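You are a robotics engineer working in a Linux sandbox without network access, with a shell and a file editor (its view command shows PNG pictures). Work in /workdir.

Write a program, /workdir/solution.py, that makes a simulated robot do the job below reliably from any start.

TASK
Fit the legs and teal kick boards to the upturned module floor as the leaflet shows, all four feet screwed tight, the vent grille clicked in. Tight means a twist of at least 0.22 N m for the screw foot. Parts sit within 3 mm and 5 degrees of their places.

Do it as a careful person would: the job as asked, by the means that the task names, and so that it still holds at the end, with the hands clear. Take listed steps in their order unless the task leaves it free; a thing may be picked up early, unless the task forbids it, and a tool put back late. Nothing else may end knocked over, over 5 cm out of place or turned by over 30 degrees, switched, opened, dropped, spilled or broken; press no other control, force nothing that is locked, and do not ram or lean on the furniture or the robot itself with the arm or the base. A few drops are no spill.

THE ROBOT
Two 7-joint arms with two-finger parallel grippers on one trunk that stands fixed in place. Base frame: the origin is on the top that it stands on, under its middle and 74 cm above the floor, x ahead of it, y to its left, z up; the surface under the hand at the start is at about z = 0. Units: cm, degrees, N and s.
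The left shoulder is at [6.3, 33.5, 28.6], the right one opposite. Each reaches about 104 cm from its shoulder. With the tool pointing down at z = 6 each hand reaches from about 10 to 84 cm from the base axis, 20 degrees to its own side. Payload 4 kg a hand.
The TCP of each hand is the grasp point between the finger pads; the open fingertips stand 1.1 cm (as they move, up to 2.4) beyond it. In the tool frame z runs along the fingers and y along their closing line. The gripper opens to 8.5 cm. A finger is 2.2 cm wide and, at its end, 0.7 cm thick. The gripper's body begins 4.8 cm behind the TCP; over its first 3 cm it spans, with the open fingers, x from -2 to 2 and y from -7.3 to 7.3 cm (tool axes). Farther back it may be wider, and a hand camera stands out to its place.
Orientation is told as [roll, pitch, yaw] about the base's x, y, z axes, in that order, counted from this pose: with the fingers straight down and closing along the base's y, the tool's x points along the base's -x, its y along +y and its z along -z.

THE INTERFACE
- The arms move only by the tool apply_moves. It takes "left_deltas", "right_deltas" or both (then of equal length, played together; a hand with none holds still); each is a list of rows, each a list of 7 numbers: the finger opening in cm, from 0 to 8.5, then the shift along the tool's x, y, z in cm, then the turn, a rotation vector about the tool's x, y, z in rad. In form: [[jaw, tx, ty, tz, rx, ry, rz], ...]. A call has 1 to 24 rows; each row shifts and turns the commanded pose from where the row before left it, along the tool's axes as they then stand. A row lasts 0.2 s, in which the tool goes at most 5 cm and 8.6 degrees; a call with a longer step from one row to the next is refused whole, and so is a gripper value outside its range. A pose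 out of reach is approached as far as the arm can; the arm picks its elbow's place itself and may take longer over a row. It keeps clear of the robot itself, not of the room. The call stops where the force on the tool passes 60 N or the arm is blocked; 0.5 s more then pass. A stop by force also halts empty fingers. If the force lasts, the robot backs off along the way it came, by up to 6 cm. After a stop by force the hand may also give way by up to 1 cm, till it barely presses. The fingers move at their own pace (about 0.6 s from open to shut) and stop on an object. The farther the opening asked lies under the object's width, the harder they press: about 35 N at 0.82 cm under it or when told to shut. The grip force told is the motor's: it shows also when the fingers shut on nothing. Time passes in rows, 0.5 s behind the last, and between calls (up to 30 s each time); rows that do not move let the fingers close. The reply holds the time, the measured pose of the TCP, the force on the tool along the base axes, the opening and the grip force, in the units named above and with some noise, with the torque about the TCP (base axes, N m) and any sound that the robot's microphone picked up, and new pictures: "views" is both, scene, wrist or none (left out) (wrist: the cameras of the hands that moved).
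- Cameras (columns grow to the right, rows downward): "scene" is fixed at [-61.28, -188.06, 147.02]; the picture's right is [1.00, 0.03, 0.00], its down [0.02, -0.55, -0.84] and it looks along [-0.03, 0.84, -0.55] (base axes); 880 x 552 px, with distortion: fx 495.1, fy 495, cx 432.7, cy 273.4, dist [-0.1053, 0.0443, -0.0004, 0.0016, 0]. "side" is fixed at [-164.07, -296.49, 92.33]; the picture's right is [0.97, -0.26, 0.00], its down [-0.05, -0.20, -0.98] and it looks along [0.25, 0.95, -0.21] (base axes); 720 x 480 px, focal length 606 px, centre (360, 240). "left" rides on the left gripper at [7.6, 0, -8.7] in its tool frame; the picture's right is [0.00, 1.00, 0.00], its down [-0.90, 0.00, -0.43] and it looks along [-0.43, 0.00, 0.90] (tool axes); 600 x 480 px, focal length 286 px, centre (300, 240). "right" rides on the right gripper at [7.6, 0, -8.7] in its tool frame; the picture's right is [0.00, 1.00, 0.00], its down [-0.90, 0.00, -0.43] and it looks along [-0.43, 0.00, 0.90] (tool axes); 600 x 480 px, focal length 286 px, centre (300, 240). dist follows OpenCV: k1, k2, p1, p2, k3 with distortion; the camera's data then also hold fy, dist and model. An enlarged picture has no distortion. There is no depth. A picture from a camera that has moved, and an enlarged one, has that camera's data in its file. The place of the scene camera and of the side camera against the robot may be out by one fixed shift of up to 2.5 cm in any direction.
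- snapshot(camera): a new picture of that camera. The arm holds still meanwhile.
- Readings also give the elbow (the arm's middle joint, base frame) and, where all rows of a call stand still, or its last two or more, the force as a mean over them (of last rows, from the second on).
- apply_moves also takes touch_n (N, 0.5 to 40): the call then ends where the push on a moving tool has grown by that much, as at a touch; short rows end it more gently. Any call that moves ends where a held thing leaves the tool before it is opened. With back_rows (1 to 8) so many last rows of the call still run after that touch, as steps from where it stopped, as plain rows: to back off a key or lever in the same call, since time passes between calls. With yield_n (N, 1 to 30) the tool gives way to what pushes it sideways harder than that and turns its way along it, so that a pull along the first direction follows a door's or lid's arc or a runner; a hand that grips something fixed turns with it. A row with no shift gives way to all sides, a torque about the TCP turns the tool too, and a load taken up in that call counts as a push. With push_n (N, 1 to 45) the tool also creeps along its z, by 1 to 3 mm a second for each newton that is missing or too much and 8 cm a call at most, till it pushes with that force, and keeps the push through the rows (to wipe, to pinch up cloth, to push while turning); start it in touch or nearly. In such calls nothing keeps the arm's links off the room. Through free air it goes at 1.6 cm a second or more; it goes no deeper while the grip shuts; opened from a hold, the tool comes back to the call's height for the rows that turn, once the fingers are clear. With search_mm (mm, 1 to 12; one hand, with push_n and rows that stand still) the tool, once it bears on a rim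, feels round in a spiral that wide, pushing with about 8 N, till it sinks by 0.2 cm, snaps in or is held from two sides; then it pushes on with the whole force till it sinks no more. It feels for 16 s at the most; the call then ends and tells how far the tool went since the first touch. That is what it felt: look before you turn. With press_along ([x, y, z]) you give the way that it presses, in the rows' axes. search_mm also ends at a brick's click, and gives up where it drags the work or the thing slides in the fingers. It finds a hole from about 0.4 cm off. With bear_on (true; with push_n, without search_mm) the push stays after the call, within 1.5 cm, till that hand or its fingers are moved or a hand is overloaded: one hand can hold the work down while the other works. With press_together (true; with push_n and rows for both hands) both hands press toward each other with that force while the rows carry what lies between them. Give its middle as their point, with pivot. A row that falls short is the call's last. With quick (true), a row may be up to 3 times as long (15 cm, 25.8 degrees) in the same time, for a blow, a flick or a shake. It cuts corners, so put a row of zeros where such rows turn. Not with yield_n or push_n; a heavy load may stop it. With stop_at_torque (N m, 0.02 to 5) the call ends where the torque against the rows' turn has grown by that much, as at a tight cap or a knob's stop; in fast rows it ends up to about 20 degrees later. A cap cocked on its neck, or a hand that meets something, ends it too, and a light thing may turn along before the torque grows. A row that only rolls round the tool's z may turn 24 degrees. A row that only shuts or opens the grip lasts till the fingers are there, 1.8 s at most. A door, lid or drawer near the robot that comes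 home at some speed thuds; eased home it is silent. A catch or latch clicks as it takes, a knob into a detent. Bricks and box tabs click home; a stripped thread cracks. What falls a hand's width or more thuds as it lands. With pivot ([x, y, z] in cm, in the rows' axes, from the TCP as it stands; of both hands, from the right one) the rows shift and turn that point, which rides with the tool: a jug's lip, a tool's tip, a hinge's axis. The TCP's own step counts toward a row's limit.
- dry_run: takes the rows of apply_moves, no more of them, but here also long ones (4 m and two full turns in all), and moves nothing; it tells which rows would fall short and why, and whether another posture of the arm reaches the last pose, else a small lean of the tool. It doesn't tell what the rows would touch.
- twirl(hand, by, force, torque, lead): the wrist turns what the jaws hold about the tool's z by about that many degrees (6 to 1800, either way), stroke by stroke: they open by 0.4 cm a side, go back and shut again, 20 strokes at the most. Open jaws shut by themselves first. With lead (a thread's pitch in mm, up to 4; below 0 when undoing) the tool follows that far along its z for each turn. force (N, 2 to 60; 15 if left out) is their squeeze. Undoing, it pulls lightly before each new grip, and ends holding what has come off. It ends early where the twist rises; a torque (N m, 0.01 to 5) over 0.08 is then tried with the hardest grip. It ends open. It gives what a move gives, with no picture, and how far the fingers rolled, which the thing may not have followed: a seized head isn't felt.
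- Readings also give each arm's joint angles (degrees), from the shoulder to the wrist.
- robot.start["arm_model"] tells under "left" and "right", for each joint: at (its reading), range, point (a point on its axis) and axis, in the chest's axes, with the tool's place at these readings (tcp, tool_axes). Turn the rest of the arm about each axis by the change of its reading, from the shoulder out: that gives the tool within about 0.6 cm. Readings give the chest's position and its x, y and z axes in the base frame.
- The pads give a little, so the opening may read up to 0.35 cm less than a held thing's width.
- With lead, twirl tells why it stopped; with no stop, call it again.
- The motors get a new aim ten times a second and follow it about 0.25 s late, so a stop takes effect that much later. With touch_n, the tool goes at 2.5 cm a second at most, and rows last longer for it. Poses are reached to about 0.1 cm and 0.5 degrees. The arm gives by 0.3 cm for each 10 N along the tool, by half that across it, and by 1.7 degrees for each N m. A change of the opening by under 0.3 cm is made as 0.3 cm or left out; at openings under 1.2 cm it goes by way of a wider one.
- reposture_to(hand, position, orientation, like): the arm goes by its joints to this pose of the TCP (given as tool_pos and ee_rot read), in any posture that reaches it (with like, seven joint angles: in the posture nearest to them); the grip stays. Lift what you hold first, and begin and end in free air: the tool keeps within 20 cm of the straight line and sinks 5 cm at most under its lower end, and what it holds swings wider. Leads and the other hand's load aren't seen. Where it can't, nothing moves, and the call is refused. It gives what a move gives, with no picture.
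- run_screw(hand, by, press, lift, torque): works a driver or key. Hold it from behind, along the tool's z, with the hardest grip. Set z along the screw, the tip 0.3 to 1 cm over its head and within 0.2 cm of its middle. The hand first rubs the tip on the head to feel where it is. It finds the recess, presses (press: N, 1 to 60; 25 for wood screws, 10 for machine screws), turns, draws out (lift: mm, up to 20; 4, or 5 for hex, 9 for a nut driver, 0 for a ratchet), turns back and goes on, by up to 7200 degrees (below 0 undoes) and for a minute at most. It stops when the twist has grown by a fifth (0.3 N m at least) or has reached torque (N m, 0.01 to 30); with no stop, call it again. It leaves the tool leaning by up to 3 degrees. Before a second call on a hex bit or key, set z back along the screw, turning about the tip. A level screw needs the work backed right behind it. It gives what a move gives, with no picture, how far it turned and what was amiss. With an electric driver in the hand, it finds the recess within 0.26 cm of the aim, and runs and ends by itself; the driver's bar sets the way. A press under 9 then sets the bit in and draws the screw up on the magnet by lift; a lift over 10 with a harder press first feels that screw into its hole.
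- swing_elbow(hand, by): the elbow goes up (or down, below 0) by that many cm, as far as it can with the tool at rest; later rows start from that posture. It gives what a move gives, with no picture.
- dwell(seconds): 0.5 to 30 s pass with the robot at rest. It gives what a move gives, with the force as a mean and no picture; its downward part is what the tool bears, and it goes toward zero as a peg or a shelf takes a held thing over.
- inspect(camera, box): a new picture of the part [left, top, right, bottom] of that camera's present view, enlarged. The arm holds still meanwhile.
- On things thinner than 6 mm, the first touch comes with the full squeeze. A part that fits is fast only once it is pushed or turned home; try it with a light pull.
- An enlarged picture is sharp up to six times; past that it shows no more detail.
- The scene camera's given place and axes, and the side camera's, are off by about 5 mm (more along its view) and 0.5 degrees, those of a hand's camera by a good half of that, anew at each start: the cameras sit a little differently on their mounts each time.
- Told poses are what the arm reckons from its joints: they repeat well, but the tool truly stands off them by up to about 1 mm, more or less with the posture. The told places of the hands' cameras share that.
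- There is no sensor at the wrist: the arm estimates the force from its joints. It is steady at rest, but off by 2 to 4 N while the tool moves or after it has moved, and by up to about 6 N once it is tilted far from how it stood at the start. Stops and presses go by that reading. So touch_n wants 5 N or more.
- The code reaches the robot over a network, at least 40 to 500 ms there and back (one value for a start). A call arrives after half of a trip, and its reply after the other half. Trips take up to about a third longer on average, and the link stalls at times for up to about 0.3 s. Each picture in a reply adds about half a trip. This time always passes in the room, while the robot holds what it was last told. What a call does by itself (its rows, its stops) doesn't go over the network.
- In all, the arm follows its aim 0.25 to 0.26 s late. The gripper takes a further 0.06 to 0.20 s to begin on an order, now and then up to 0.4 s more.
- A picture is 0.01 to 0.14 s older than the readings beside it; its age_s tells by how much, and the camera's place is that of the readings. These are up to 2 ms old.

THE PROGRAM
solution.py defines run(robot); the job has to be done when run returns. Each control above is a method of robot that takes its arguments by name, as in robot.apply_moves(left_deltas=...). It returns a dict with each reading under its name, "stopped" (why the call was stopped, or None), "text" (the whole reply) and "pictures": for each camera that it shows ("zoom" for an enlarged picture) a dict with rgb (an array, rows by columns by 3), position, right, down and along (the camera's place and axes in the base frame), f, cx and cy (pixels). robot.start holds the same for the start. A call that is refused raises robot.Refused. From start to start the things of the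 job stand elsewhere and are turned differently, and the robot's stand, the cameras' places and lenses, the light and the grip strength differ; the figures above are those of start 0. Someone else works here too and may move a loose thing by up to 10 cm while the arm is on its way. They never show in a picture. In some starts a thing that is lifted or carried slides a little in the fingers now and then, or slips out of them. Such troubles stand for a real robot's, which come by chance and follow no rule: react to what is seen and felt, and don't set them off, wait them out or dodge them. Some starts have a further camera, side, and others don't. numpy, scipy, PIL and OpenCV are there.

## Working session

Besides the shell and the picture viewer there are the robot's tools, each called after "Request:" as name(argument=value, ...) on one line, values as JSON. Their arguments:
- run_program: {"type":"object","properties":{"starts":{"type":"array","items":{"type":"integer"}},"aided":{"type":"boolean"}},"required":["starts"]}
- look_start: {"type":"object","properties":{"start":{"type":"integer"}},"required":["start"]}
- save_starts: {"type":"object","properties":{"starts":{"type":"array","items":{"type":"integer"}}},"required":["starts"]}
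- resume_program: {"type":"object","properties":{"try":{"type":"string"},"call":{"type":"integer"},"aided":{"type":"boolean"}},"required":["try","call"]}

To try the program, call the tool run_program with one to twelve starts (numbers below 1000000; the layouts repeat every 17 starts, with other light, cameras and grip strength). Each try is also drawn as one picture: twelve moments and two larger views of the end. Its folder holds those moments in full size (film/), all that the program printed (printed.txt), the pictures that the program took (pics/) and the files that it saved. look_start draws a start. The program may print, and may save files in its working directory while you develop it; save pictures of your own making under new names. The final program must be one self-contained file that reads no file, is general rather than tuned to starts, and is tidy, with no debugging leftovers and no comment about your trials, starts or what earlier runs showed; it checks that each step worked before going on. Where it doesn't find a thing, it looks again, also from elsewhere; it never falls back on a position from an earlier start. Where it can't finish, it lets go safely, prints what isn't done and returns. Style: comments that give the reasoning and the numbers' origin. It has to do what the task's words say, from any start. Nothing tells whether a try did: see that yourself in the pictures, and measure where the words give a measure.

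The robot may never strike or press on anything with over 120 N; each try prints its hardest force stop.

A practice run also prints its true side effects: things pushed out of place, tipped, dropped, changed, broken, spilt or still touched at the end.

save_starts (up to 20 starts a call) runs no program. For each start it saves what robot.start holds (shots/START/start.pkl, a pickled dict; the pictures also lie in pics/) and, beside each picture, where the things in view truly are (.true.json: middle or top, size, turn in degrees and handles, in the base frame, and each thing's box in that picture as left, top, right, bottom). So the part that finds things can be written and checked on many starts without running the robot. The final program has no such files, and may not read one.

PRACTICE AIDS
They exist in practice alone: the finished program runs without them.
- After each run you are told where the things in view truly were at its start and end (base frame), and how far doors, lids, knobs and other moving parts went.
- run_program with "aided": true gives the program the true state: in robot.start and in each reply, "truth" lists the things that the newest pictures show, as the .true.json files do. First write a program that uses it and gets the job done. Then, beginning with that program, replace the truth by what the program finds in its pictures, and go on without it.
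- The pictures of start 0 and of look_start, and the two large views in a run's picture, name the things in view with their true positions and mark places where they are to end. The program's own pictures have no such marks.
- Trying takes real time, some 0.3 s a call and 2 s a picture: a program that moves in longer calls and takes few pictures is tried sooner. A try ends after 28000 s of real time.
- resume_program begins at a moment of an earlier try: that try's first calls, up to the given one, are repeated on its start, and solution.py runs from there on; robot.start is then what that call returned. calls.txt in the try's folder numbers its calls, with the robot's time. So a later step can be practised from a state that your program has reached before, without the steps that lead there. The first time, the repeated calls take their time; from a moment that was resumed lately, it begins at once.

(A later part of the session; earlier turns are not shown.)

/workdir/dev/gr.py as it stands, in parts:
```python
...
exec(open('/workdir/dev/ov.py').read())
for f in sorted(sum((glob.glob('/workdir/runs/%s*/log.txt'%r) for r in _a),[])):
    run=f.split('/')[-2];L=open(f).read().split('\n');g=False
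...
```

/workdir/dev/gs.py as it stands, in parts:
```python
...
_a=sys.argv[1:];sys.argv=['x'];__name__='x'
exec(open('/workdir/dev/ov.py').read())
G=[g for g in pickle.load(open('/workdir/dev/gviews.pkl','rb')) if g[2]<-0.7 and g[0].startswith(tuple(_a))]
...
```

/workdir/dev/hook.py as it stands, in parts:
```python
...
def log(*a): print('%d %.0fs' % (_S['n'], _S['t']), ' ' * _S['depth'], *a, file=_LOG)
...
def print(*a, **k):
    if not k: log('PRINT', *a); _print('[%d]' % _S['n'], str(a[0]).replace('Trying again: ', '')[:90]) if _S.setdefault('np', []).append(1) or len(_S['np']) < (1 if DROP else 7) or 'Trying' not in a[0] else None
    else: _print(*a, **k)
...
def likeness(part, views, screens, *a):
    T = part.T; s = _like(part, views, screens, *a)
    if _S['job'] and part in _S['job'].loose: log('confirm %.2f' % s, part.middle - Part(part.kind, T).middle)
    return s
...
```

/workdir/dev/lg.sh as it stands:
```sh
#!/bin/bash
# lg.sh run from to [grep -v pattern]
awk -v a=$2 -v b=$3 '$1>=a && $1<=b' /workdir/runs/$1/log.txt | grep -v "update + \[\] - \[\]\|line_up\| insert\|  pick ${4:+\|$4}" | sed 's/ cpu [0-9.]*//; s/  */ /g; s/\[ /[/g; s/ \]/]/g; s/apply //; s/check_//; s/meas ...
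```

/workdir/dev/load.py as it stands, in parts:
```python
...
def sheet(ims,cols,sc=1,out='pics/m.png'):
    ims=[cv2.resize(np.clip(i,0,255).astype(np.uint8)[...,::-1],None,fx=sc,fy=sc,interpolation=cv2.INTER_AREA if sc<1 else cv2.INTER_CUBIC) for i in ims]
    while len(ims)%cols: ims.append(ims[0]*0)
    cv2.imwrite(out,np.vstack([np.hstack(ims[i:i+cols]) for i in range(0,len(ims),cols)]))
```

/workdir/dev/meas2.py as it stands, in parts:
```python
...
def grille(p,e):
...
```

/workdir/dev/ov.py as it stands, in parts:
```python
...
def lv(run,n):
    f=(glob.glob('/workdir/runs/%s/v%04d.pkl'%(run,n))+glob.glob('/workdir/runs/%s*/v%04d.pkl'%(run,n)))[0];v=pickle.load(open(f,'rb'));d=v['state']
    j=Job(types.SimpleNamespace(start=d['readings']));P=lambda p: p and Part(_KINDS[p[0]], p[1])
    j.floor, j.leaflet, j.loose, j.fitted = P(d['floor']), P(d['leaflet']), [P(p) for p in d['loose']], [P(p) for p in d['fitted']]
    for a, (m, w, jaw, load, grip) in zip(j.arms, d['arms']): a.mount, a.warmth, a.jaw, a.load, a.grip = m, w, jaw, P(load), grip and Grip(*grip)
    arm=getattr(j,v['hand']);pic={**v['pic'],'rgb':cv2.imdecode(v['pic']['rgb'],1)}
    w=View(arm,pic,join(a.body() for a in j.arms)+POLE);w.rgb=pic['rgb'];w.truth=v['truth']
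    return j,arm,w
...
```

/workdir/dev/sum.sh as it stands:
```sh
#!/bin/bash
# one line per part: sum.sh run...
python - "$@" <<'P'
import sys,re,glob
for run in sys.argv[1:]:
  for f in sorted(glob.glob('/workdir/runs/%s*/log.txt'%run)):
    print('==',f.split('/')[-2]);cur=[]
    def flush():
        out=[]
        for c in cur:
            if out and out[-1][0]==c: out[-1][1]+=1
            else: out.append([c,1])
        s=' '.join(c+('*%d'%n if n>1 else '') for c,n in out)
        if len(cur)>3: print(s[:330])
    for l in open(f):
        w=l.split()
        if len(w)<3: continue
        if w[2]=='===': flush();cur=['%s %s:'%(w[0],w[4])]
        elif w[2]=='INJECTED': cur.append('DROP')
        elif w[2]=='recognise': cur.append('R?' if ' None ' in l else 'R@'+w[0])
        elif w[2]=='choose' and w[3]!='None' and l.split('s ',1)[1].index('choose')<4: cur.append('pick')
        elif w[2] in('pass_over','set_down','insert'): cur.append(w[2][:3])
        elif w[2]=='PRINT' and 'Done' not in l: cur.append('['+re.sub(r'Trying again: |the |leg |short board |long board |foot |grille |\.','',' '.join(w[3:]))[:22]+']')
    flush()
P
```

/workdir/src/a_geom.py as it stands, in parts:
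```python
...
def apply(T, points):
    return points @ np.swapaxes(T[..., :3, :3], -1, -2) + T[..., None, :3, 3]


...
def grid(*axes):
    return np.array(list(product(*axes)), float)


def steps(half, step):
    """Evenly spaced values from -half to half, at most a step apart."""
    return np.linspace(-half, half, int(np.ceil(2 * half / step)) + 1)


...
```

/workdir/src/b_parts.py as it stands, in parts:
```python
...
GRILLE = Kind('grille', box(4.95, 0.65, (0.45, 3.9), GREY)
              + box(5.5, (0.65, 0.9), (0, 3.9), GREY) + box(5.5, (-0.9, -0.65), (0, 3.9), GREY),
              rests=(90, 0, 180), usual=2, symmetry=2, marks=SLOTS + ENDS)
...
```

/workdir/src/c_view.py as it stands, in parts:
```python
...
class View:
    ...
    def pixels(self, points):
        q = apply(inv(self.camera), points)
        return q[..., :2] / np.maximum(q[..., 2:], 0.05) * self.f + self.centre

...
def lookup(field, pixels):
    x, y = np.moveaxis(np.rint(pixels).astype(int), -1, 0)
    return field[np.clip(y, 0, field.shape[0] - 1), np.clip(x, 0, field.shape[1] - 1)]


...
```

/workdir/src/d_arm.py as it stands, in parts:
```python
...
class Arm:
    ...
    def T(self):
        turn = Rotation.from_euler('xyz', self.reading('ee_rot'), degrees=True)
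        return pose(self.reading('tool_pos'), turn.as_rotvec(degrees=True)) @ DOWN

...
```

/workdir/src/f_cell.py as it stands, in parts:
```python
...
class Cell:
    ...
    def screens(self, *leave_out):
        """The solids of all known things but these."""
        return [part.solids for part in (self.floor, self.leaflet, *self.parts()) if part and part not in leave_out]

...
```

Request:
run_program(starts=[320,321,322,323,324,325,326,327,328,329,330,331])

```text
start 320: the program ran to its end; ended at 1993 s after 566 calls; force stops 0; side effects: none; picture: runs/043_start320/film.png
truly, at the start (base frame, cm): plinth leg middle [36.8, -27.5, 2.8], turned -82.0 degrees; plinth leg middle [39.9, -36.1, 2.8], turned 152.0 degrees; plinth leg middle [15.9, -27.2, 2.8], turned -13.0 degrees; plinth leg middle [8.0, -13.1, 2.8], turned -99.0 degrees; short kick board middle [34.5, 18.0, 3.4], turned 0.0 degrees; short kick board middle [34.5, 27.0, 3.4], turned 0.0 degrees; long kick board middle [35.5, 35.8, 3.4], turned 0.0 degrees; screw foot middle [28.7, -40.0, 1.1], turned -117.0 degrees; screw foot middle [44.6, -23.7, 1.1], turned 133.0 degrees; screw foot middle [18.7, -41.2, 1.1], turned -79.0 degrees; screw foot middle [28.3, -29.8, 1.1], turned -105.0 degrees; vent grille middle [33.7, -52.7, 0.9], turned -156.0 degrees; plinth leaflet middle [62.4, -9.0, 13.3], turned -90.0 degrees; module floor middle [32.5, -5.0, 4.3], turned -90.0 degrees
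truly, at the end (base frame, cm): plinth leg middle [26.6, 4.6, 4.6], turned -39.0 degrees; plinth leg middle [38.3, -14.4, 4.6], turned -174.0 degrees; plinth leg middle [38.3, 4.6, 4.6], turned 67.0 degrees; plinth leg middle [26.6, -14.4, 4.6], turned -128.0 degrees; short kick board middle [32.5, 6.1, 4.7], turned 180.0 degrees; short kick board middle [32.4, -15.8, 4.7], turned 0.0 degrees; long kick board middle [25.5, -4.9, 4.7], turned -90.0 degrees; screw foot middle [26.6, -14.5, 8.4], turned -46.0 degrees; screw foot middle [38.2, 4.5, 8.4], turned -144.0 degrees; screw foot middle [26.6, 4.5, 8.4], turned -18.0 degrees; screw foot middle [38.2, -14.5, 8.4], turned 93.0 degrees; vent grille middle [23.2, -4.9, 5.7], turned 89.0 degrees
[566] Done: legs, kick boards, feet and grille are fitted.

start 321: the program ran to its end; ended at 1186 s after 460 calls; force stops 1, the hardest at 60 N; side effects: none; picture: runs/043_start321/film.png
truly, at the start (base frame, cm): plinth leg middle [36.5, -45.3, 2.8], turned 41.0 degrees; plinth leg middle [31.9, -54.2, 2.8], turned -54.0 degrees; plinth leg middle [35.9, -70.7, 2.8], turned -68.0 degrees; plinth leg middle [43.7, -54.6, 2.8], turned -90.0 degrees; short kick board middle [21.2, -0.4, 2.9], turned -112.0 degrees; short kick board middle [43.8, 0.9, 2.9], turned -96.0 degrees; long kick board middle [43.2, 15.3, 2.9], turned 177.0 degrees; screw foot middle [36.2, -61.7, 1.1], turned -108.0 degrees; screw foot middle [21.6, -53.1, 1.1], turned 177.0 degrees; screw foot middle [47.7, -37.6, 1.1], turned -31.0 degrees; screw foot middle [23.6, -62.0, 1.1], turned 157.0 degrees; vent grille middle [6.8, -54.9, 0.9], turned 84.0 degrees; module floor middle [32.5, -25.0, 4.3], turned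 -90.0 degrees; plinth leaflet middle [62.4, -29.0, 13.3], turned -90.0 degrees
truly, at the end (base frame, cm): plinth leg middle [38.4, -15.5, 4.6], turned 98.0 degrees; plinth leg middle [21.2, -45.9, 1.6], turned -97.0 degrees; plinth leg middle [26.8, -15.5, 4.6], turned 48.0 degrees; plinth leg middle [38.4, -34.6, 4.6], turned -111.0 degrees; short kick board middle [21.2, -0.4, 2.9], turned -112.0 degrees; short kick board middle [43.8, 0.9, 2.9], turned -96.0 degrees; long kick board middle [43.2, 15.3, 2.9], turned 177.0 degrees; screw foot middle [36.2, -61.7, 1.1], turned -108.0 degrees; screw foot middle [21.6, -53.1, 1.1], turned 177.0 degrees; screw foot middle [47.7, -37.6, 1.1], turned -31.0 degrees; screw foot middle [23.6, -62.0, 1.1], turned 157.0 degrees; vent grille middle [6.8, -54.9, 0.9], turned 84.0 degrees
[460] Not done: a leg could not be fitted; still to be fitted: 1 x leg, 2 x short board, 1 x lon

start 322: the program ran to its end; ended at 1983 s after 539 calls; force stops 0; side effects: none; picture: runs/043_start322/film.png
truly, at the start (base frame, cm): plinth leg middle [11.3, -13.2, 2.8], turned -52.0 degrees; plinth leg middle [25.0, -24.5, 2.8], turned 114.0 degrees; plinth leg middle [48.9, -42.4, 2.8], turned 169.0 degrees; plinth leg middle [20.1, -32.0, 2.8], turned 103.0 degrees; short kick board middle [34.5, 18.0, 3.4], turned 0.0 degrees; short kick board middle [34.5, 27.0, 3.4], turned 0.0 degrees; long kick board middle [31.8, 47.1, 2.9], turned -24.0 degrees; screw foot middle [47.4, 2.3, 1.1], turned 146.0 degrees; screw foot middle [32.7, -39.3, 1.1], turned -18.0 degrees; screw foot middle [47.4, -10.8, 1.1], turned -134.0 degrees; screw foot middle [23.1, -43.8, 1.1], turned 8.0 degrees; vent grille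 middle [40.8, -37.1, 0.9], turned 71.0 degrees; plinth leaflet middle [62.4, -9.0, 13.3], turned -90.0 degrees; module floor middle [32.5, -5.0, 4.3], turned -90.0 degrees
truly, at the end (base frame, cm): plinth leg middle [26.6, 4.5, 4.6], turned -67.0 degrees; plinth leg middle [38.3, 4.5, 4.6], turned -113.0 degrees; plinth leg middle [38.3, -14.5, 4.6], turned 171.0 degrees; plinth leg middle [26.7, -14.6, 4.6], turned 147.0 degrees; short kick board middle [32.4, 5.9, 4.7], turned 180.0 degrees; short kick board middle [32.5, -15.8, 4.7], turned 0.0 degrees; long kick board middle [25.5, -5.1, 4.7], turned -90.0 degrees; screw foot middle [26.7, -14.5, 8.4], turned -108.0 degrees; screw foot middle [38.3, -14.5, 8.4], turned 21.0 degrees; screw foot middle [38.3, 4.5, 8.4], turned 115.0 degrees; screw foot middle [26.7, 4.5, 8.4], turned 73.0 degrees; vent grille middle [23.2, -5.2, 5.7], turned 90.0 degrees
[539] Done: legs, kick boards, feet and grille are fitted.

start 323: the program did not end by itself; ended at 74 s after 35 calls; force stops 0; side effects: none; picture: runs/043_start323/film.png
truly, at the start (base frame, cm): plinth leg middle [14.7, -36.0, 2.8], turned 165.0 degrees; plinth leg middle [14.7, -45.3, 2.8], turned -38.0 degrees; plinth leg middle [57.4, -43.3, 2.8], turned -99.0 degrees; plinth leg middle [32.2, -26.2, 2.8], turned -107.0 degrees; short kick board middle [34.5, 18.0, 3.4], turned 0.0 degrees; short kick board middle [34.5, 27.0, 3.4], turned 0.0 degrees; long kick board middle [35.5, 35.8, 3.4], turned 0.0 degrees; screw foot middle [35.3, -37.6, 1.1], turned 139.0 degrees; screw foot middle [23.7, -40.9, 1.1], turned -39.0 degrees; screw foot middle [47.3, -10.5, 1.1], turned -102.0 degrees; vent grille middle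 [44.4, -33.1, 0.9], turned 115.0 degrees; plinth leaflet middle [61.9, -8.2, 13.3], turned -90.0 degrees; module floor middle [32.5, -5.0, 4.3], turned -90.0 degrees
truly, at the end (base frame, cm): plinth leg middle [14.7, -36.0, 2.8], turned 165.0 degrees; plinth leg middle [14.7, -45.3, 2.8], turned -38.0 degrees; plinth leg middle [57.4, -43.3, 2.8], turned -99.0 degrees; plinth leg middle [32.2, -26.2, 2.8], turned -107.0 degrees; short kick board middle [34.5, 18.0, 3.4], turned 0.0 degrees; short kick board middle [34.5, 27.0, 3.4], turned 0.0 degrees; long kick board middle [35.5, 35.8, 3.4], turned 0.0 degrees; screw foot middle [9.7, -23.7, 1.1], turned -124.0 degrees; screw foot middle [35.3, -37.6, 1.1], turned 139.0 degrees; screw foot middle [23.7, -40.9, 1.1], turned -39.0 degrees; screw foot middle [47.3, -10.5, 1.1], turned -102.0 degrees; vent grille middle [44.4, -33.1, 0.9], turned 115.0 degrees; module floor middle [32.5, -5.0, 4.3], turned -90.0 degrees

start 324: the program ran to its end; ended at 1989 s after 550 calls; force stops 0; side effects: none; picture: runs/043_start324/film.png
truly, at the start (base frame, cm): plinth leg middle [29.5, -18.8, 2.8], turned -166.0 degrees; plinth leg middle [32.0, -27.2, 2.8], turned 24.0 degrees; plinth leg middle [25.5, -6.4, 2.8], turned 67.0 degrees; plinth leg middle [40.7, -3.8, 2.8], turned 172.0 degrees; short kick board middle [34.5, 38.0, 3.4], turned 0.0 degrees; short kick board middle [34.5, 47.0, 3.4], turned 0.0 degrees; long kick board middle [35.9, 63.8, 2.9], turned -167.0 degrees; screw foot middle [23.6, -34.9, 1.1], turned -135.0 degrees; screw foot middle [47.2, -21.2, 1.1], turned 2.0 degrees; vent grille middle [40.4, -18.1, 2.0], turned -82.0 degrees; plinth leaflet middle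 [62.4, 9.3, 13.3], turned -90.0 degrees; module floor middle [32.5, 15.0, 4.3], turned -90.0 degrees
truly, at the end (base frame, cm): plinth leg middle [26.6, 5.5, 4.6], turned 63.0 degrees; plinth leg middle [38.3, 24.4, 4.6], turned 93.0 degrees; plinth leg middle [38.3, 5.4, 4.6], turned -52.0 degrees; short kick board middle [32.5, 4.1, 4.7], turned 0.0 degrees; short kick board middle [32.5, 25.9, 4.7], turned 179.0 degrees; long kick board middle [25.4, 15.1, 4.7], turned -90.0 degrees; screw foot middle [26.6, 5.4, 8.4], turned -87.0 degrees; screw foot middle [38.3, 24.4, 8.4], turned 21.0 degrees; screw foot middle [26.7, 24.4, 8.4], turned 59.0 degrees; screw foot middle [38.2, 5.4, 8.4], turned 17.0 degrees; vent grille middle [23.2, 15.1, 5.7], turned -90.0 degrees
[550] Done: legs, kick boards, feet and grille are fitted.

start 325: the program ran to its end; ended at 1724 s after 478 calls; force stops 0; side effects: none; picture: runs/043_start325/film.png
truly, at the start (base frame, cm): plinth leg middle [53.1, -17.7, 2.8], turned 1.0 degrees; plinth leg middle [26.8, 2.4, 2.8], turned 179.0 degrees; plinth leg middle [29.5, -15.1, 2.8], turned 139.0 degrees; plinth leg middle [41.7, 1.7, 2.8], turned -142.0 degrees; short kick board middle [34.5, 48.0, 3.4], turned 0.0 degrees; short kick board middle [34.5, 57.0, 3.4], turned 0.0 degrees; long kick board middle [35.5, 65.8, 3.4], turned 0.0 degrees; screw foot middle [47.7, 23.7, 1.1], turned 133.0 degrees; screw foot middle [10.4, -8.8, 1.1], turned -176.0 degrees; screw foot middle [49.0, 2.0, 1.1], turned -78.0 degrees; vent grille middle [47.9, -9.3, 0.9], turned 8.0 degrees; plinth leaflet middle [62.4, 21.0, 13.3], turned -90.0 degrees; module floor middle [32.5, 25.0, 4.3], turned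 -90.0 degrees
truly, at the end (base frame, cm): plinth leg middle [38.3, 15.5, 4.6], turned 43.0 degrees; plinth leg middle [26.7, 15.5, 4.6], turned 172.0 degrees; plinth leg middle [26.8, 34.5, 4.6], turned -112.0 degrees; short kick board middle [32.5, 14.0, 4.7], turned 0.0 degrees; short kick board middle [32.5, 35.9, 4.7], turned -180.0 degrees; long kick board middle [25.5, 25.1, 4.7], turned -90.0 degrees; screw foot middle [38.3, 15.5, 8.4], turned 173.0 degrees; screw foot middle [26.7, 34.5, 8.4], turned 38.0 degrees; screw foot middle [38.3, 34.5, 8.4], turned -69.0 degrees; screw foot middle [26.7, 15.5, 8.4], turned -146.0 degrees; vent grille middle [23.2, 25.1, 5.7], turned 90.0 degrees
[478] Done: legs, kick boards, feet and grille are fitted.

start 326: the program ran to its end; ended at 1251 s after 375 calls; force stops 0; side effects: none; picture: runs/043_start326/film.png
truly, at the start (base frame, cm): plinth leg middle [20.6, -50.4, 2.8], turned 33.0 degrees; plinth leg middle [4.7, -19.6, 2.8], turned 108.0 degrees; plinth leg middle [35.2, -23.8, 2.8], turned 110.0 degrees; short kick board middle [34.5, 18.0, 3.4], turned 0.0 degrees; short kick board middle [34.5, 27.0, 3.4], turned 0.0 degrees; long kick board middle [35.5, 35.8, 3.4], turned 0.0 degrees; screw foot middle [44.8, -30.9, 1.1], turned -16.0 degrees; screw foot middle [50.1, -47.8, 1.1], turned 84.0 degrees; screw foot middle [16.4, -13.0, 1.1], turned 81.0 degrees; screw foot middle [33.0, -38.3, 1.1], turned 36.0 degrees; vent grille middle [32.9, -51.2, 0.9], turned 25.0 degrees; plinth leaflet middle [59.3, -9.3, 13.3], turned -91.0 degrees; module floor middle [32.5, -5.0, 4.3], turned -90.0 degrees
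truly, at the end (base frame, cm): plinth leg middle [-3.9, -18.0, 1.2], turned -90.0 degrees; plinth leg middle [38.4, -14.5, 4.6], turned 107.0 degrees; plinth leg middle [26.8, 4.4, 4.6], turned -11.0 degrees; plinth leg middle [26.7, -14.5, 4.6], turned -128.0 degrees; short kick board middle [34.5, 18.0, 3.4], turned 0.0 degrees; short kick board middle [34.5, 27.0, 3.4], turned 0.0 degrees; long kick board middle [35.5, 35.8, 3.4], turned 0.0 degrees; screw foot middle [44.8, -30.9, 1.1], turned -16.0 degrees; screw foot middle [50.1, -47.8, 1.1], turned 84.0 degrees; screw foot middle [16.4, -13.0, 1.1], turned 81.0 degrees; screw foot middle [33.0, -38.3, 1.1], turned 36.0 degrees; vent grille middle [32.9, -51.2, 0.9], turned 25.0 degrees
[375] Not done: a leg could not be fitted; still to be fitted: 1 x leg, 2 x short board, 1 x lon

start 327: the program ran to its end; ended at 1585 s after 442 calls; force stops 0; side effects: none; picture: runs/043_start327/film.png
truly, at the start (base frame, cm): plinth leg middle [21.0, -49.5, 2.8], turned 56.0 degrees; plinth leg middle [26.5, -32.9, 2.8], turned 109.0 degrees; plinth leg middle [19.3, -41.2, 2.8], turned -47.0 degrees; plinth leg middle [36.4, -24.2, 2.8], turned -100.0 degrees; short kick board middle [34.5, 18.0, 3.4], turned 0.0 degrees; short kick board middle [34.5, 27.0, 3.4], turned 0.0 degrees; long kick board middle [42.9, 42.1, 2.9], turned -22.0 degrees; screw foot middle [44.3, -27.6, 1.1], turned 166.0 degrees; screw foot middle [13.6, -13.7, 1.1], turned -78.0 degrees; screw foot middle [37.5, -35.0, 1.1], turned 38.0 degrees; screw foot middle [46.5, -8.1, 1.1], turned -10.0 degrees; vent grille middle [33.0, -46.8, 0.9], turned 140.0 degrees; plinth leaflet middle [62.7, -12.4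, 13.3], turned -90.0 degrees; module floor middle [32.5, -5.0, 4.3], turned -90.0 degrees
truly, at the end (base frame, cm): plinth leg middle [26.6, -14.5, 4.6], turned 146.0 degrees; plinth leg middle [26.6, 4.5, 4.6], turned 171.0 degrees; plinth leg middle [38.3, 4.6, 4.6], turned 111.0 degrees; plinth leg middle [38.2, -14.4, 4.6], turned -84.0 degrees; short kick board middle [32.5, 6.0, 4.7], turned -180.0 degrees; short kick board middle [32.3, -15.8, 4.7], turned 0.0 degrees; long kick board middle [25.4, -5.1, 4.7], turned -90.0 degrees; screw foot middle [38.2, -14.5, 8.4], turned 173.0 degrees; screw foot middle [26.7, 4.5, 8.4], turned -41.0 degrees; screw foot middle [38.3, 4.5, 8.4], turned 76.0 degrees; screw foot middle [26.6, -14.5, 8.4], turned -112.0 degrees; vent grille middle [23.2, -5.1, 5.7], turned 90.0 degrees
[442] Done: legs, kick boards, feet and grille are fitted.

start 328: the program ran to its end; ended at 1817 s after 529 calls; force stops 0; side effects: none; picture: runs/043_start328/film.png
truly, at the start (base frame, cm): plinth leg middle [43.4, -30.3, 2.8], turned -93.0 degrees; plinth leg middle [17.3, -39.5, 2.8], turned 30.0 degrees; plinth leg middle [39.0, -39.1, 2.8], turned 76.0 degrees; plinth leg middle [34.8, -50.6, 2.8], turned 86.0 degrees; short kick board middle [34.5, 18.0, 3.4], turned 0.0 degrees; short kick board middle [34.5, 27.0, 3.4], turned 0.0 degrees; long kick board middle [27.9, 36.4, 2.9], turned 177.0 degrees; screw foot middle [53.3, -49.4, 1.1], turned 167.0 degrees; screw foot middle [12.3, -3.4, 1.1], turned -170.0 degrees; screw foot middle [36.8, -23.0, 1.1], turned 91.0 degrees; screw foot middle [47.2, -16.1, 1.1], turned 47.0 degrees; vent grille middle [6.1, -20.4, 0.9], turned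 59.0 degrees; plinth leaflet middle [62.5, -9.2, 13.3], turned -91.0 degrees; module floor middle [32.5, -5.0, 4.3], turned -90.0 degrees
truly, at the end (base frame, cm): plinth leg middle [38.3, 4.4, 4.6], turned 157.0 degrees; plinth leg middle [26.7, -14.6, 4.6], turned 108.0 degrees; plinth leg middle [38.3, -14.6, 4.6], turned 105.0 degrees; plinth leg middle [26.6, 4.4, 4.6], turned -83.0 degrees; short kick board middle [32.5, 5.8, 4.7], turned -180.0 degrees; short kick board middle [32.4, -16.0, 4.7], turned 0.0 degrees; long kick board middle [25.5, -5.2, 4.7], turned -90.0 degrees; screw foot middle [38.3, 4.5, 8.4], turned -154.0 degrees; screw foot middle [26.7, -14.5, 8.4], turned 137.0 degrees; screw foot middle [38.3, -14.5, 8.4], turned 14.0 degrees; screw foot middle [26.7, 4.5, 8.4], turned 162.0 degrees; vent grille middle [23.2, -5.2, 6.2], turned -90.0 degrees
[529] Done: legs, kick boards, feet and grille are fitted.

start 329: the program ran to its end; ended at 2203 s after 672 calls; force stops 0; side effects: none; picture: runs/043_start329/film.png
truly, at the start (base frame, cm): plinth leg middle [46.2, -18.7, 2.8], turned 171.0 degrees; plinth leg middle [30.7, -28.2, 2.8], turned 101.0 degrees; plinth leg middle [17.2, -14.2, 2.8], turned 44.0 degrees; plinth leg middle [37.6, -45.7, 2.8], turned 59.0 degrees; short kick board middle [34.5, 18.0, 3.4], turned 0.0 degrees; short kick board middle [47.3, 31.5, 2.9], turned -23.0 degrees; long kick board middle [34.5, 45.8, 2.9], turned -6.0 degrees; screw foot middle [43.8, -34.7, 1.1], turned -125.0 degrees; screw foot middle [25.3, -43.3, 1.1], turned 107.0 degrees; screw foot middle [23.3, -31.1, 1.1], turned 81.0 degrees; screw foot middle [15.9, -24.4, 1.1], turned -35.0 degrees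; vent grille middle [40.6, -25.7, 0.9], turned 25.0 degrees; plinth leaflet middle [60.7, 0.1, 13.3], turned -88.0 degrees; module floor middle [32.5, -5.0, 4.3], turned -90.0 degrees
truly, at the end (base frame, cm): plinth leg middle [38.3, 4.4, 4.6], turned -38.0 degrees; plinth leg middle [38.2, -14.6, 4.6], turned 115.0 degrees; plinth leg middle [26.6, 4.3, 4.6], turned 57.0 degrees; plinth leg middle [26.6, -14.6, 4.6], turned -76.0 degrees; short kick board middle [32.5, 5.8, 4.7], turned 180.0 degrees; short kick board middle [32.5, -15.9, 4.7], turned 0.0 degrees; long kick board middle [25.4, -5.2, 4.7], turned -90.0 degrees; screw foot middle [38.2, 4.4, 8.4], turned -106.0 degrees; screw foot middle [26.6, 4.4, 8.4], turned 70.0 degrees; screw foot middle [38.3, -14.6, 8.4], turned -134.0 degrees; screw foot middle [26.7, -14.6, 8.4], turned -47.0 degrees; vent grille middle [23.2, -5.2, 5.7], turned -90.0 degrees
[672] Done: legs, kick boards, feet and grille are fitted.

start 330: the program ran to its end; ended at 2039 s after 588 calls; force stops 0; side effects: none; picture: runs/043_start330/film.png
truly, at the start (base frame, cm): plinth leg middle [7.2, -11.7, 2.8], turned 103.0 degrees; plinth leg middle [17.4, -32.1, 2.8], turned -26.0 degrees; plinth leg middle [38.1, -15.0, 2.8], turned 13.0 degrees; plinth leg middle [53.0, -18.6, 2.8], turned 140.0 degrees; short kick board middle [34.5, 38.0, 3.4], turned 0.0 degrees; short kick board middle [34.5, 47.0, 3.4], turned 0.0 degrees; long kick board middle [35.5, 55.8, 3.4], turned 0.0 degrees; screw foot middle [36.5, -27.5, 1.1], turned -17.0 degrees; screw foot middle [18.6, 4.2, 1.1], turned -89.0 degrees; screw foot middle [12.5, -24.0, 1.1], turned -44.0 degrees; vent grille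 middle [46.5, -6.7, 0.9], turned 86.0 degrees; plinth leaflet middle [62.4, 11.0, 13.3], turned -90.0 degrees; module floor middle [32.5, 15.0, 4.3], turned -90.0 degrees
truly, at the end (base frame, cm): plinth leg middle [38.2, 5.5, 4.6], turned 80.0 degrees; plinth leg middle [26.7, 5.5, 4.6], turned 38.0 degrees; plinth leg middle [38.4, 24.5, 4.6], turned -68.0 degrees; short kick board middle [32.5, 4.2, 4.7], turned 0.0 degrees; short kick board middle [32.5, 26.0, 4.7], turned 180.0 degrees; long kick board middle [25.5, 15.1, 4.7], turned -91.0 degrees; screw foot middle [38.3, 24.5, 8.4], turned -7.0 degrees; screw foot middle [38.3, 5.5, 8.4], turned -180.0 degrees; screw foot middle [26.7, 5.5, 8.4], turned -21.0 degrees; vent grille middle [23.2, 15.1, 5.7], turned 90.0 degrees
[588] Done: legs, kick boards, feet and grille are fitted.

start 331: the program ran to its end; ended at 1780 s after 525 calls; force stops 0; side effects: none; picture: runs/043_start331/film.png
truly, at the start (base frame, cm): plinth leg middle [31.0, -31.6, 2.8], turned -22.0 degrees; plinth leg middle [26.1, -45.6, 2.8], turned 52.0 degrees; plinth leg middle [18.3, -43.7, 2.8], turned -69.0 degrees; plinth leg middle [36.9, -45.7, 2.8], turned -147.0 degrees; short kick board middle [34.5, 13.0, 3.4], turned 0.0 degrees; short kick board middle [34.5, 22.0, 3.4], turned 0.0 degrees; long kick board middle [41.9, 31.8, 2.9], turned 175.0 degrees; screw foot middle [23.5, -56.6, 1.1], turned 170.0 degrees; screw foot middle [42.5, -30.3, 1.1], turned -161.0 degrees; screw foot middle [53.1, -38.0, 1.1], turned 29.0 degrees; screw foot middle [43.6, -40.0, 1.1], turned 2.0 degrees; vent grille middle [17.5, -35.1, 0.9], turned 1.0 degrees; plinth leaflet middle [60.2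, -9.6, 13.3], turned -90.0 degrees; module floor middle [32.5, -10.0, 4.3], turned -90.0 degrees
truly, at the end (base frame, cm): plinth leg middle [38.3, -0.4, 4.6], turned 22.0 degrees; plinth leg middle [26.7, -0.4, 4.6], turned 141.0 degrees; plinth leg middle [26.7, -19.5, 4.6], turned 7.0 degrees; plinth leg middle [38.3, -19.4, 4.6], turned -159.0 degrees; short kick board middle [32.5, 1.0, 4.7], turned 180.0 degrees; short kick board middle [32.5, -20.8, 4.7], turned 0.0 degrees; long kick board middle [25.5, -10.0, 4.7], turned -90.0 degrees; screw foot middle [26.7, -19.5, 8.4], turned -144.0 degrees; screw foot middle [38.3, -0.5, 8.4], turned 173.0 degrees; screw foot middle [26.7, -0.5, 8.4], turned -132.0 degrees; screw foot middle [38.3, -19.5, 8.4], turned 55.0 degrees; vent grille middle [23.2, -10.0, 5.7], turned 90.0 degrees
[525] Done: legs, kick boards, feet and grille are fitted.
```

```bash
cd /workdir; ls runs/043_start323 | head -30; cat runs/043_start323/printed.txt; tail -5 runs/043_start323/log.txt | cut -c1-250; tail -3 runs/043_start323/calls.txt; free -m; dev/sum.sh 043_start321 043_start326 043_start328; grep -n WRONGWAY runs/043*/log.txt
```

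```text
calls.txt
film
film.png
log.txt
pics
printed.txt
solution.py
v0004.pkl
v0007.pkl
v0011.pkl
v0013.pkl
v0015.pkl
v0017.pkl
v0020.pkl
v0022.pkl
v0025.pkl
v0027.pkl
v0029.pkl
v0031.pkl
v0033.pkl
v0035.pkl
26 56s   travel l [32.    9.48 30.  ] [ -42.    7.  100.    0.   73. -132.] [  66.    7.   27.  101.   -3.   73. -128.] cpu 0.0
28 60s   travel l [32.   -4.52 22.  ] [ -55.   25.   92.   -0.   64. -145.] [  70.   25.   22.   92.  -10.   65. -136.] cpu 0.0
30 65s   travel l [32.   -4.52 19.  ] [-55.  26.  95.  -0.  59. -56.] [ 55.  26.   0.  95.  -0.  59. -55.] cpu 0.0
32 69s   travel l [32.   -4.52 22.  ] [-55.  24.  92.   0.  63.  35.] [ 41.  26. -20.  91.  10.  64.  26.] cpu 0.0
34 73s   travel l [32.   18.48 30.  ] [-29.  -0. 108.  -0.  72.  61.] [ 14.   0. -15. 108.  -0.  72.  62.] cpu 0.0
33 70.4 s apply_moves
34 72.9 s apply_moves
35 73.9 s apply_moves
               total        used        free      shared  buff/cache   available
Mem:            3984         365        3502          13         353        3619
Swap:              0           0           0
== 043_start321
33 leg: pick ins DROP [slipped out of fingers] R@53 pick ins
76 leg: pick ins DROP [slipped out of fingers] R@92 pick [is not where it was] R@102 pick ins
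123 leg: pick ins DROP [slipped out of fingers] R@142 pick ins
165 leg: [no hand can get at leg] R@176 [no hand can get at leg] R@186 [no hand can get at leg] R@196 [no hand can get at leg] R@206 [no hand can get at leg] R@216 [no hand can get at leg] R@226 [no hand can get at leg] R@239 [no hand can get at leg] R@252 [no hand can get at leg] R@265 [no hand can get at leg] R@278 [no hand ca
== 043_start326
36 leg: pick ins DROP [slipped out of fingers] R@56 pick ins
79 leg: pick ins DROP [slipped out of fingers] R@93 pick ins
122 leg: pick ins DROP [slipped out of fingers] R@143 pick pas ins
179 leg: [no hand can get at leg] R@188 [no hand can get at leg] R@197 [no hand can get at leg] R? R@220 [no free way for left h] R? R@240 [no hand can get at leg] R@247 [no hand can get at leg] R@255 [no hand can get at leg] R@262 [no hand can get at leg] R@269 [no hand can get at leg] R@276 [no hand can get at leg] R@283 [no h
== 043_start328
39 leg: pick ins DROP [slipped out of fingers] R@61 pick ins
83 leg: pick ins DROP [slipped out of fingers] R@102 pick ins
123 leg: pick ins DROP [slipped out of fingers] R@142 pick ins
166 leg: pick pas ins
226 short: pick ins DROP [slipped out of fingers] R@247 pick ins
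270 long: pick [is not where it was] R@282 pick ins
407 foot: pick ins DROP [slipped out of fingers] R@429 pick ins
464 grille: [WRONGWAY] pick pas ins
runs/043_start328/log.txt:379:468 1718s   PRINT WRONGWAY
runs/043_start329/log.txt:507:616 2107s   PRINT WRONGWAY
runs/043_start330/log.txt:416:488 1805s   PRINT WRONGWAY
```

```bash
cd /workdir; W=190 dev/lg.sh 043_start328 490 600 travel | sed 's/the force on the tool changed by as much as was asked.*//' | tail -22; grep heard runs/043_start328/log.txt | sed 's/stopped.*heard/heard/'
```

```text
492 1766s hold m 0.83 d [-0.21 0.03 0.6] [0.29 0.96 0.09] at [23.19 -4.92 11.93]
496 1769s hold m 0.85 d [0.17 -0.04 -0.13] [0.88 0. 0.23] at [23.21 -5.29 10.46]
496 1769s floor m 0.62 [0.03 0.02 0.06]
500 1774s hold m 0.88 d [0. -0. -0.01] [0.36 0. 0.04] at [23.23 -5.13 10.28]
500 1774s floor m 0.64 [0.04 0.02 -0.04]
507 1782s . l 7 {'touch_n': 14.0} [23.21 -4.2 11.22] F [0. -0.4 0.8] w 1.79 
508 1783s . l 3 {'touch_n': 14.0} [23.27 -3.69 11.23] F [-0.3 -2.2 0.3] w 1.79 
509 1784s . l 3 {'touch_n': 14.0} [23.26 -4.19 10.68] F [-0.3 -1.6 0.5] w 1.79 
510 1785s . l 3 {'touch_n': 14.0} [23.26 -4.16 10.25] F [-0.2 -4. 2.6] w 1.79 
511 1786s . l 3 {'touch_n': 14.0} [23.21 -4.19 9.49] F [0.4 -1.9 0.9] w 1.79 
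512 1788s . l 5 {'touch_n': 14.0} [23.23 -4.35 8.34] F [1. -0.9 1.1] w 1.79 
513 1789s . l 3 {'touch_n': 8.0} [23.28 -4.39 7.9] F [0.5 0. 2.9] w 1.79 
514 1790s hold m 0.90 d [0.01 -0. 0.01] [0.41 -0. 0.09] at [23.26 -5.15 5.75]
515 1792s click left grille
521 1799s . l 11 {'touch_n': 8.0} [23.26 -5.12 10.] F [0.1 -0.9 2.6] w 0.0 
522 1802s . l 13 {'touch_n': 20} [23.23 -5.14 9.99] F [0. -0.7 2.] w 0.0 stopped in row 9 (left hand): 
523 1805s . l 13 {'touch_n': 30} [23.22 -5.15 9.99] F [0.1 -1.3 3.3] w 0.0 stopped in row 13 (left hand): 
524 1808s . l 13 {'touch_n': 40} [23.25 -5.16 9.96] F [-2.2 4. 33.7] w 0.0 
528 1812s floor m 0.65 [-0.07 -0.04 0.12]
528 1812s in_place grille True [-0.03 0.04 -0.14 0.47]
529 1817s PRINT Done: legs, kick boards, feet and grille are fitted.
529 1817s END
49 130s   . r apply 6 {} [ 38.22 -14.42  16.44] F [ 0.   1.2 -1.8] w 3.75  heard: thud
132 288s   . r apply 8 {} [ 40.87 -15.59  16.82] F [ 0.9  0.2 -1.3] w 3.8  heard: thud
236 475s   . l apply 16 {} [33.04  9.9  17.  ] F [ 0.5 -0.1 -0.3] w 2.39  heard: thud
```

```bash
cd /workdir; dev/sum.sh 043_start329 043_start330 | grep grille; for r in 329 330; do grep -A8 "click" runs/043_start$r/log.txt | grep "touch_n\|PRINT" | sed 's/the force on the tool changed by as much as was asked.*now l//; s/  */ /g' | cut -c1-170; done; grep -c "heard: snap" runs/043*/log.txt; cat runs/043_start323/calls.txt | head -3; ls -la runs/043_start323/pics | tail -3; dmesg 2>/dev/null | tail -5
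```

```text
608 grille: [WRONGWAY] pick pas ins
486 grille: [WRONGWAY] pick pas ins [has slid in fingers] pick set R@530 pick pas ins
665 2189s . l apply 10 {'touch_n': 8.0} [23.18 -5.12 10.1 ] F [ 4.1 -1.4 1. ] w 0.0 
666 2191s . l apply 14 {'touch_n': 20} [23.22 -5.15 10.1 ] F [ 3. -2. 1.] w 0.0 stopped in row 9 (left hand): i 
667 2195s . l apply 14 {'touch_n': 30} [23.24 -5.09 9.99] F [ 2.1 -0.1 0.4] w 0.0 stopped in row 14 (left hand): heard: snap
672 2203s PRINT Done: legs, kick boards, feet and grille are fitted.
581 2024s . r apply 11 {'touch_n': 8.0} [23.15 15.06 10.11] F [-0.5 -2. 2.1] w 0.0 
582 2027s . r apply 14 {'touch_n': 20} [23.14 15.05 10.11] F [-0.9 -3.4 2.3] w 0.0 stopped in row 10 (right hand): the force on the tool changed by as much as was asked; 
583 2031s . r apply 14 {'touch_n': 30} [23.14 15.09 9.98] F [-2. -2.9 0.7] w 0.0 stopped in row 14 (right hand): the force on the tool changed by as much as was asked; th
588 2039s PRINT Done: legs, kick boards, feet and grille are fitted.
runs/043_start320/log.txt:1
runs/043_start321/log.txt:0
runs/043_start322/log.txt:1
runs/043_start323/log.txt:0
runs/043_start324/log.txt:1
runs/043_start325/log.txt:1
runs/043_start326/log.txt:0
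runs/043_start327/log.txt:1
runs/043_start328/log.txt:0
runs/043_start329/log.txt:1
runs/043_start330/log.txt:1
runs/043_start331/log.txt:1
1 0.9 s apply_moves
2 2.2 s apply_moves
3 5.3 s apply_moves
-rw-r--r-- 1 agent agent 446600 Jan  1  1970 043_left.png
-rw-r--r-- 1 agent agent    192 Jan  1  1970 046_left.json
-rw-r--r-- 1 agent agent 442394 Jan  1  1970 046_left.png
```

```bash
cd /workdir; sed -n 260,420p src/c_view.py; grep -A14 "turn_right" runs/043_start329/log.txt | cut -c1-150 | head -20; ps aux --sort=-rss | head -5
```

```text
def share_seen(part, view, screens=()):
    points = apply(part.T, part.kind.skin[::5])
    pixels = view.pixels(points)
    seen = view.shows(pixels) & lookup(view.free, pixels)
    return (seen & ~join(screens).hide(points, view.eye) if screens else seen).mean()


def backing(part, view, screens):
    """How well the part's silhouette is filled by its colour and not overrun by it: about 0.9
    where it is there, 0 where not."""
    own = part.solids
    body = view.mask(own[own.colour == part.kind.colour])
    px = max(1, round(0.12 * view.f / norm(part.middle - view.eye)))  # 1.2 mm, in pixels
    inside = widened(body, -px) & view.free
    around = widened(body, 5 * px) & ~view.mask(own, 2 * px) & view.free & ~view.mask(join(screens), 3)
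    field = view.fields[part.kind.colour]
    filled = field if part.kind.colour != TEAL else np.maximum(field, view.mask(own[own.colour != TEAL]) * view.thing)
    return (filled[inside].mean() if inside.any() else 0) - (field[around].mean() if around.any() else 0)


def ring_shares(part, views, screens):
    """How much of a board's rings should be seen and shows black, and how much doesn't."""
    points, own = apply(part.T, part.kind.rings), part.solids
    shares = np.zeros(2)
    for view in views if len(points) else ():
        pixels = view.pixels(points)
        seen = view.shows(pixels) & ~join([own[own.colour == TEAL], view.robot_solids, *screens]).hide(points, view.eye)
        black = widened(view.fields[BLACK] > 0.5, 1)
        shares += [(seen & lookup(field, pixels)).mean() / len(views) for field in (black, ~black)]
    return shares


def off_shade(part, views, screens):
    """Whether a board lacks its rings, a leg is too light, or another part too dark. Legs show
    about half the brightness of the wood about them, feet nearly one and a half times it."""
    if part.kind.colour == TEAL:
        black, other = ring_shares(part, views, screens)
        return other > 0.1 + 0.7 * black

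    def brightness(view):
        body = view.mask(part.solids) & view.free
        wood = widened(body, 14) & (view.thing < 0.2)
        return np.median(view.grey[body]) / np.median(view.grey[wood]) if body.any() and wood.any() else 0.8
    light = np.median([brightness(view) for view in views])
    return light > 1 if part.kind is LEG else light < 0.65


def likeness(part, views, screens, play=(1, 1, 0, 0, 0, 8)):
    """Fits a part to the views, as a rule along a level top, and tells how well it explains them (0 to 1)."""
    match = fit([part], views, play, screens=screens)
    return 0.6 * np.median([backing(part, view, screens) for view in views]) + 0.4 * match - 0.3 * off_shade(part, views, screens)


def support(floor, kind, spot):
    """The height at which a part rests there: on the floor's panel, in the rack's slots or on the bench."""
    x, y, _ = apply(inv(floor.T), spot[None])[0]
    if abs(x) < 10 and abs(y) < 14:
        return FLOOR_TOP
    return 0.5 if kind.colour == TEAL and abs(x - 2) < 4 and 17 < y < 40.5 else 0.0


def resting(kind, rests, spot, floor, views, screens):
    """Yields the part in each of these rests, where its silhouette fits best near the spot,
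    with the views that show it."""
    reach = 1.3 + 0.3 * kind.reach
    shifts = steps(reach, max(0.6, reach / 6))
    for rest in rests:
        centred = pose(support(floor, kind, spot) * Z - Part(kind, rest).middle * [1, 1, 0]) @ rest
        near = sorted((v for v in views if share_seen(Part(kind, pose(spot * [1, 1, 0]) @ centred), v, screens) > 0.5),
                      key=lambda v: norm(v.eye - spot))[:5]
        turns = [0] if kind.round and abs(rest[2, 2]) > 0.99 else np.arange(0, 360, 10)
        T, score = best_cover(level_poses(spot[0] + shifts, spot[1] + shifts, turns) @ centred, kind.dots, near,
                              [cv2.GaussianBlur(v.fields[kind.colour], (0, 0), 2) for v in near])
        if score > 0.4:
            # The silhouette hardly tells a part from the same turned end for end; its edges do.
            about = pose(Part(kind, T).middle)
            T = kind.grounded(T, support(floor, kind, about[:3, 3]))
            for turn in (0, 180) if len(turns) > 1 and kind is not GRILLE else (0,):
                yield Part(kind, about @ spin(Z, turn) @ inv(about) @ T), near


def identify(kinds, spot, floor, views, screens):
    """The part of one of these kinds, lying as it usually does, that best explains what the
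    views show near this spot; or None."""
    found = [(likeness(part, near, screens), part) for kind in kinds
             for part, near in resting(kind, kind.rests[:kind.usual], spot, floor, views, screens)]
    score, part = max(found, key=lambda pair: pair[0], default=(0, None))
    return part if score > 0.68 else None


def tumbled(kind, spot, views, screens, chance, count=400):
    """The part in six quite different attitudes, each where its silhouette fits the views: it
    should lie on the pixels of its colour near the spot, and leave none of them over. Many poses
    drawn at random climb side by side, in ever smaller steps."""
    known, fields, samples = join(screens), [], []
    for view in views:
        neutral, field = view.mask(known[known.colour != WOOD], 2), view.fields[kind.colour]
        fields.append(cv2.GaussianBlur(np.where(neutral, 0.7, np.maximum(field, 0.7 * view.thing)), (0, 0), 2))
        pixels = np.argwhere(widened((field > 0.5) & view.free & ~neutral, -2))[:, ::-1]
        pixels = pixels[norm(view.cast(pixels, spot[2]) - spot, axis=1) < kind.reach + 4]
        if len(pixels):
            samples.append((view, spread_out(pixels[::5], 24)))

    def explained(T):
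        points = apply(T, dots)
        score = 2 * cover(T, dots, views, fields) + np.minimum(points[..., 2].min(axis=1), 0)
        for view, pixels in samples:
            x, y = np.float32(view.pixels(points).T[:, :, None] - pixels.T[:, None, :, None])
            near = (0.3 + 0.12 * kind.reach) * view.f / norm(spot - view.eye)  # about the dots' spacing
            score += (1 / (1 + (x * x + y * y).min(axis=0) / near ** 2)).mean(axis=0) / len(samples)
        return score

    T = pose(spot * [1, 1, 0] + chance.uniform((-3, -3, 1), (3, 3, 8), (count, 3)), chance.normal(size=(count, 3)) * 120)
    dots, score = kind.dots - kind.middle, np.zeros(count)
    levers = np.sqrt(dots.var(axis=0).sum() - dots.var(axis=0))  # about each axis
    for step in np.geomspace(2, 0.1, 100):
        shift, turn = step * chance.normal(size=(2, count, 3)) * (chance.random((2, count, 3)) < 0.4)
        trial = T @ pose(shift, np.degrees(turn / levers))
        scores = explained(trial)
        T[scores > score], score = trial[scores > score], np.maximum(score, scores)
    T, parts = T[np.argsort(-score)], []
    while len(T) and len(parts) < 6:
        parts.append(Part(kind, T[0] @ pose(-kind.middle)))
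        axes = [2] if kind.round else [0, 1, 2]
        T = T[(np.abs((T[:, :3, axes] * T[:1, :3, axes]).sum(axis=1)) < np.cos(np.radians(15))).any(axis=1)]
    return parts


def recognise(kind, spot, floor, views, screens, chance):
    """The part near this spot, however it lies, from close views of it from several sides; or None.
    It lies in a plain rest unless another attitude fits clearly better."""
    def judged(part, play, odds):
        fit([part], views, play, screens=screens)
        like = likeness(part, views, screens, np.multiply(play, 0.4))
        black, other = ring_shares(part, views, screens)
        sunk = apply(part.T, kind.skin)[:, 2].min() < -0.4
        return odds * like ** 3 * (1 + 0.5 * (black - other)) * (1 - 0.5 * sunk) * evidence(part, views, screens), like, part

    anyhow = 0.7, 0.7, 0.7, 12, 12, 12
    found = sorted((judged(part, anyhow, 1) for part in tumbled(kind, spot, views, screens, chance)), key=lambda guess: -guess[0])
    # A silhouette leaves open which end is which, and which face.
    found += [judged(Part(kind, part.T @ flip), anyhow, 1) for _, _, part in found[:3] for flip in kind.flips[1:]]
    found += [judged(part, (1, 1, 0, 0, 0, 8), 1.2) for part, _ in resting(kind, kind.rests, found[0][2].middle, floor, views, screens)]
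    _, like, part = max(found, key=lambda guess: guess[0])
    return part if like > 0.6 else None


def blobs(view, bench, known):
    """What the view shows on the bench besides wood and the known solids: for each patch of a
    part's size, whether it is teal, and the pixel at its middle."""
    unknown = view.free & view.mask(bench, -3) & ~view.mask(known[known.colour != WOOD], 4)
    for teal, field in ((True, view.teal), (False, view.plain)):
        patches = cv2.morphologyEx(np.uint8((field > 0.5) & unknown), cv2.MORPH_OPEN, np.ones((5, 5)))
        _, _, stats, middles = cv2.connectedComponentsWithStats(patches)
        for area, middle in zip(stats[1:, cv2.CC_STAT_AREA], middles[1:]):
            q = apply(inv(view.camera), view.cast(middle[None], 2))[0]
            if 6 < area * (q[2] / view.f) ** 2 * q[2] / norm(q) < (220 if teal else 90):
                yield teal, middle
608 2087s   turn_right_way_up grille
610 2095s     . r repos 0 {'position': [29.37, -12.56, 34.34], 'orientation': [-0.1, -0.1, 67.2], 'like': [41.23362697293385, 0.012731318369748074, 0.
611 2097s    travel r [ 41.43 -30.77  12.49] [ -9.  23. 119.  23.  42.  63.] [-14.  24.  -6. 119. -20.  42. -66.] cpu 0.1
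612 2098s    confirm 0.88 [-0.14  0.13  0.  ]
615 2106s     . r swing 0 {'by': 20} [ 39.57 -20.85  12.43] F [-0.6 -0.5  2.5] w 8.53  
615 2106s    travel r [ 39.6  -20.81  12.49] [ 31.  27. 113. -17.  50. -47.] [ 20.  28. -14. 112.  25.  52.  40.] cpu 0.1
616 2107s    confirm 0.93 [ 0.06 -0.13 -0.  ]
616 2107s   PRINT WRONGWAY
616 2107s   choose [ 40.54 -25.85   0.9 ] right grip [-3.7   1.61  1.95] [ 0. -1.  0.] q [ 10.  33. 131.  -0.  16. -15.] cpu 2.6
618 2114s   travel r [ 37.19 -27.43   8.52] [ 10.  24. 128.   0.  28. -15.] [  7.  24.  -4. 128.   3.  28.  13.] cpu 0.0
619 2115s   confirm 1.00 [-0.06  0.06 -0.  ]
619 2115s   update + [] - [] cpu 0.0
621 2118s   . r apply 9 {'touch_n': 10.0} [ 37.1  -27.49   2.53] F [-1.2 -0.5  3. ] w 5.92  
624 2121s   measure_hold m 0.87 d [0.04 0.03 0.03] [ 0. -0.  0.] at [ 40.51 -25.81   8.94] cpu 0.4
624 2121s  pass_over right  
USER       PID %CPU %MEM    VSZ   RSS TTY      STAT START   TIME COMMAND
root         1  0.5  0.3  66312 13792 ?        S<Ll 00:13   3:19 /process_api --firecracker-init --addr 0.0.0.0:2024 --max-ws-buffer-size 32768 --block-local-connections --log-vsock-port 5002 --control-vsock-port 5001 --listen-vsock-port 2024 --tcp-readiness-only --auth-required
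agent      678  0.0  0.1   7112  4216 ?        R    10:39   0:00 ps aux --sort=-rss
agent      445  0.0  0.0   6024  3524 ?        Ss   00:13   0:00 bash /dev/fd/3
```

```bash
cd /workdir; cat > dev/wu.py <<'P'
import sys,re
_a=sys.argv[1:];sys.argv=['x'];__name__='x'
exec(open('/workdir/dev/ov.py').read())
ims=[]
for f in sorted(sum((glob.glob('/workdir/runs/%s*/log.txt'%r) for r in _a),[])):
    run=f.split('/')[-2];L=open(f).read().split('\n')
    for i,l in enumerate(L):
        if ' turn_right_way_up' in l:
            ns=[int(x.split()[0]) for x in L[i+1:i+12] if ' confirm' in x][:2];out=[]
            for side,n in zip((1,-1),ns):
                j,a,view=lv(run,n);grille=[p for p in j.loose if p.kind is GRILLE][0];likeness(grille,[view],j.screens(grille))
                up, z = np.sign(grille.T[2, 1]), 1.95 + 1.95 * side
                face, bench = (np.median(lookup(view.warm, view.pixels(apply(grille.T, grid(steps(4, 0.3), *strip)))))
                           for strip in ((up * np.linspace(-0.45, 0.3, 4), [z]), ([-0.9 * up], z + side * np.linspace(0.3, 0.7, 3))))
                out.append(bench-face)
                c=view.pixels(apply(grille.T,np.array([[0,0,z]])))[0].astype(int)
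                P=apply(grille.T,np.array([(-6,1.4*up,z),(6,1.4*up,z),(6,-1.4*up,z),(-6,-1.4*up,z)]));px=view.pixels(P)
                if px[0,0]>px[1,0]: px=px[[1,0,3,2]]
                im=cv2.warpPerspective(view.rgb,cv2.getPerspectiveTransform(np.float32(px),np.float32([(0,0),(470,0),(470,110),(0,110)])),(470,110),flags=cv2.INTER_CUBIC)
                cv2.putText(im,'%s %d %.2f'%(run[:3]+run[9:],n,bench-face),(3,13),0,.45,(255,255,0),1);ims.append(im)
            print(run,np.round(out,2),'WRONG' if any('WRONGWAY' in x for x in L[i:i+12]) else '')
sheet(ims,4)
P
python dev/wu.py 035 043
```

```text
035_start300 [0.29 0.44] 
035_start301 [0.07 0.43] 
035_start302 [0.34 0.22] 
035_start303 [0.45 0.32] 
035_start304 [0.47 0.  ] 
035_start305 [-0.05  0.44] 
035_start306 [0.05 0.47] 
035_start308 [0.01 0.46] 
035_start309 [0.05 0.44] 
035_start310 [0.43 0.05] 
035_start311 [0.44 0.04] 
043_start320 [0.37 0.17] 
043_start320 [0.15 0.38] 
043_start322 [-0.01  0.45] 
043_start325 [0.01 0.44] 
043_start325 [0.02 0.38] 
043_start327 [0.42 0.11] 
043_start327 [0.13 0.41] 
043_start328 [0.47 0.37] WRONG
043_start329 [-0.02 -0.22] WRONG
043_start330 [0.02 0.4 ] WRONG
043_start331 [ 0.48 -0.01] 
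```

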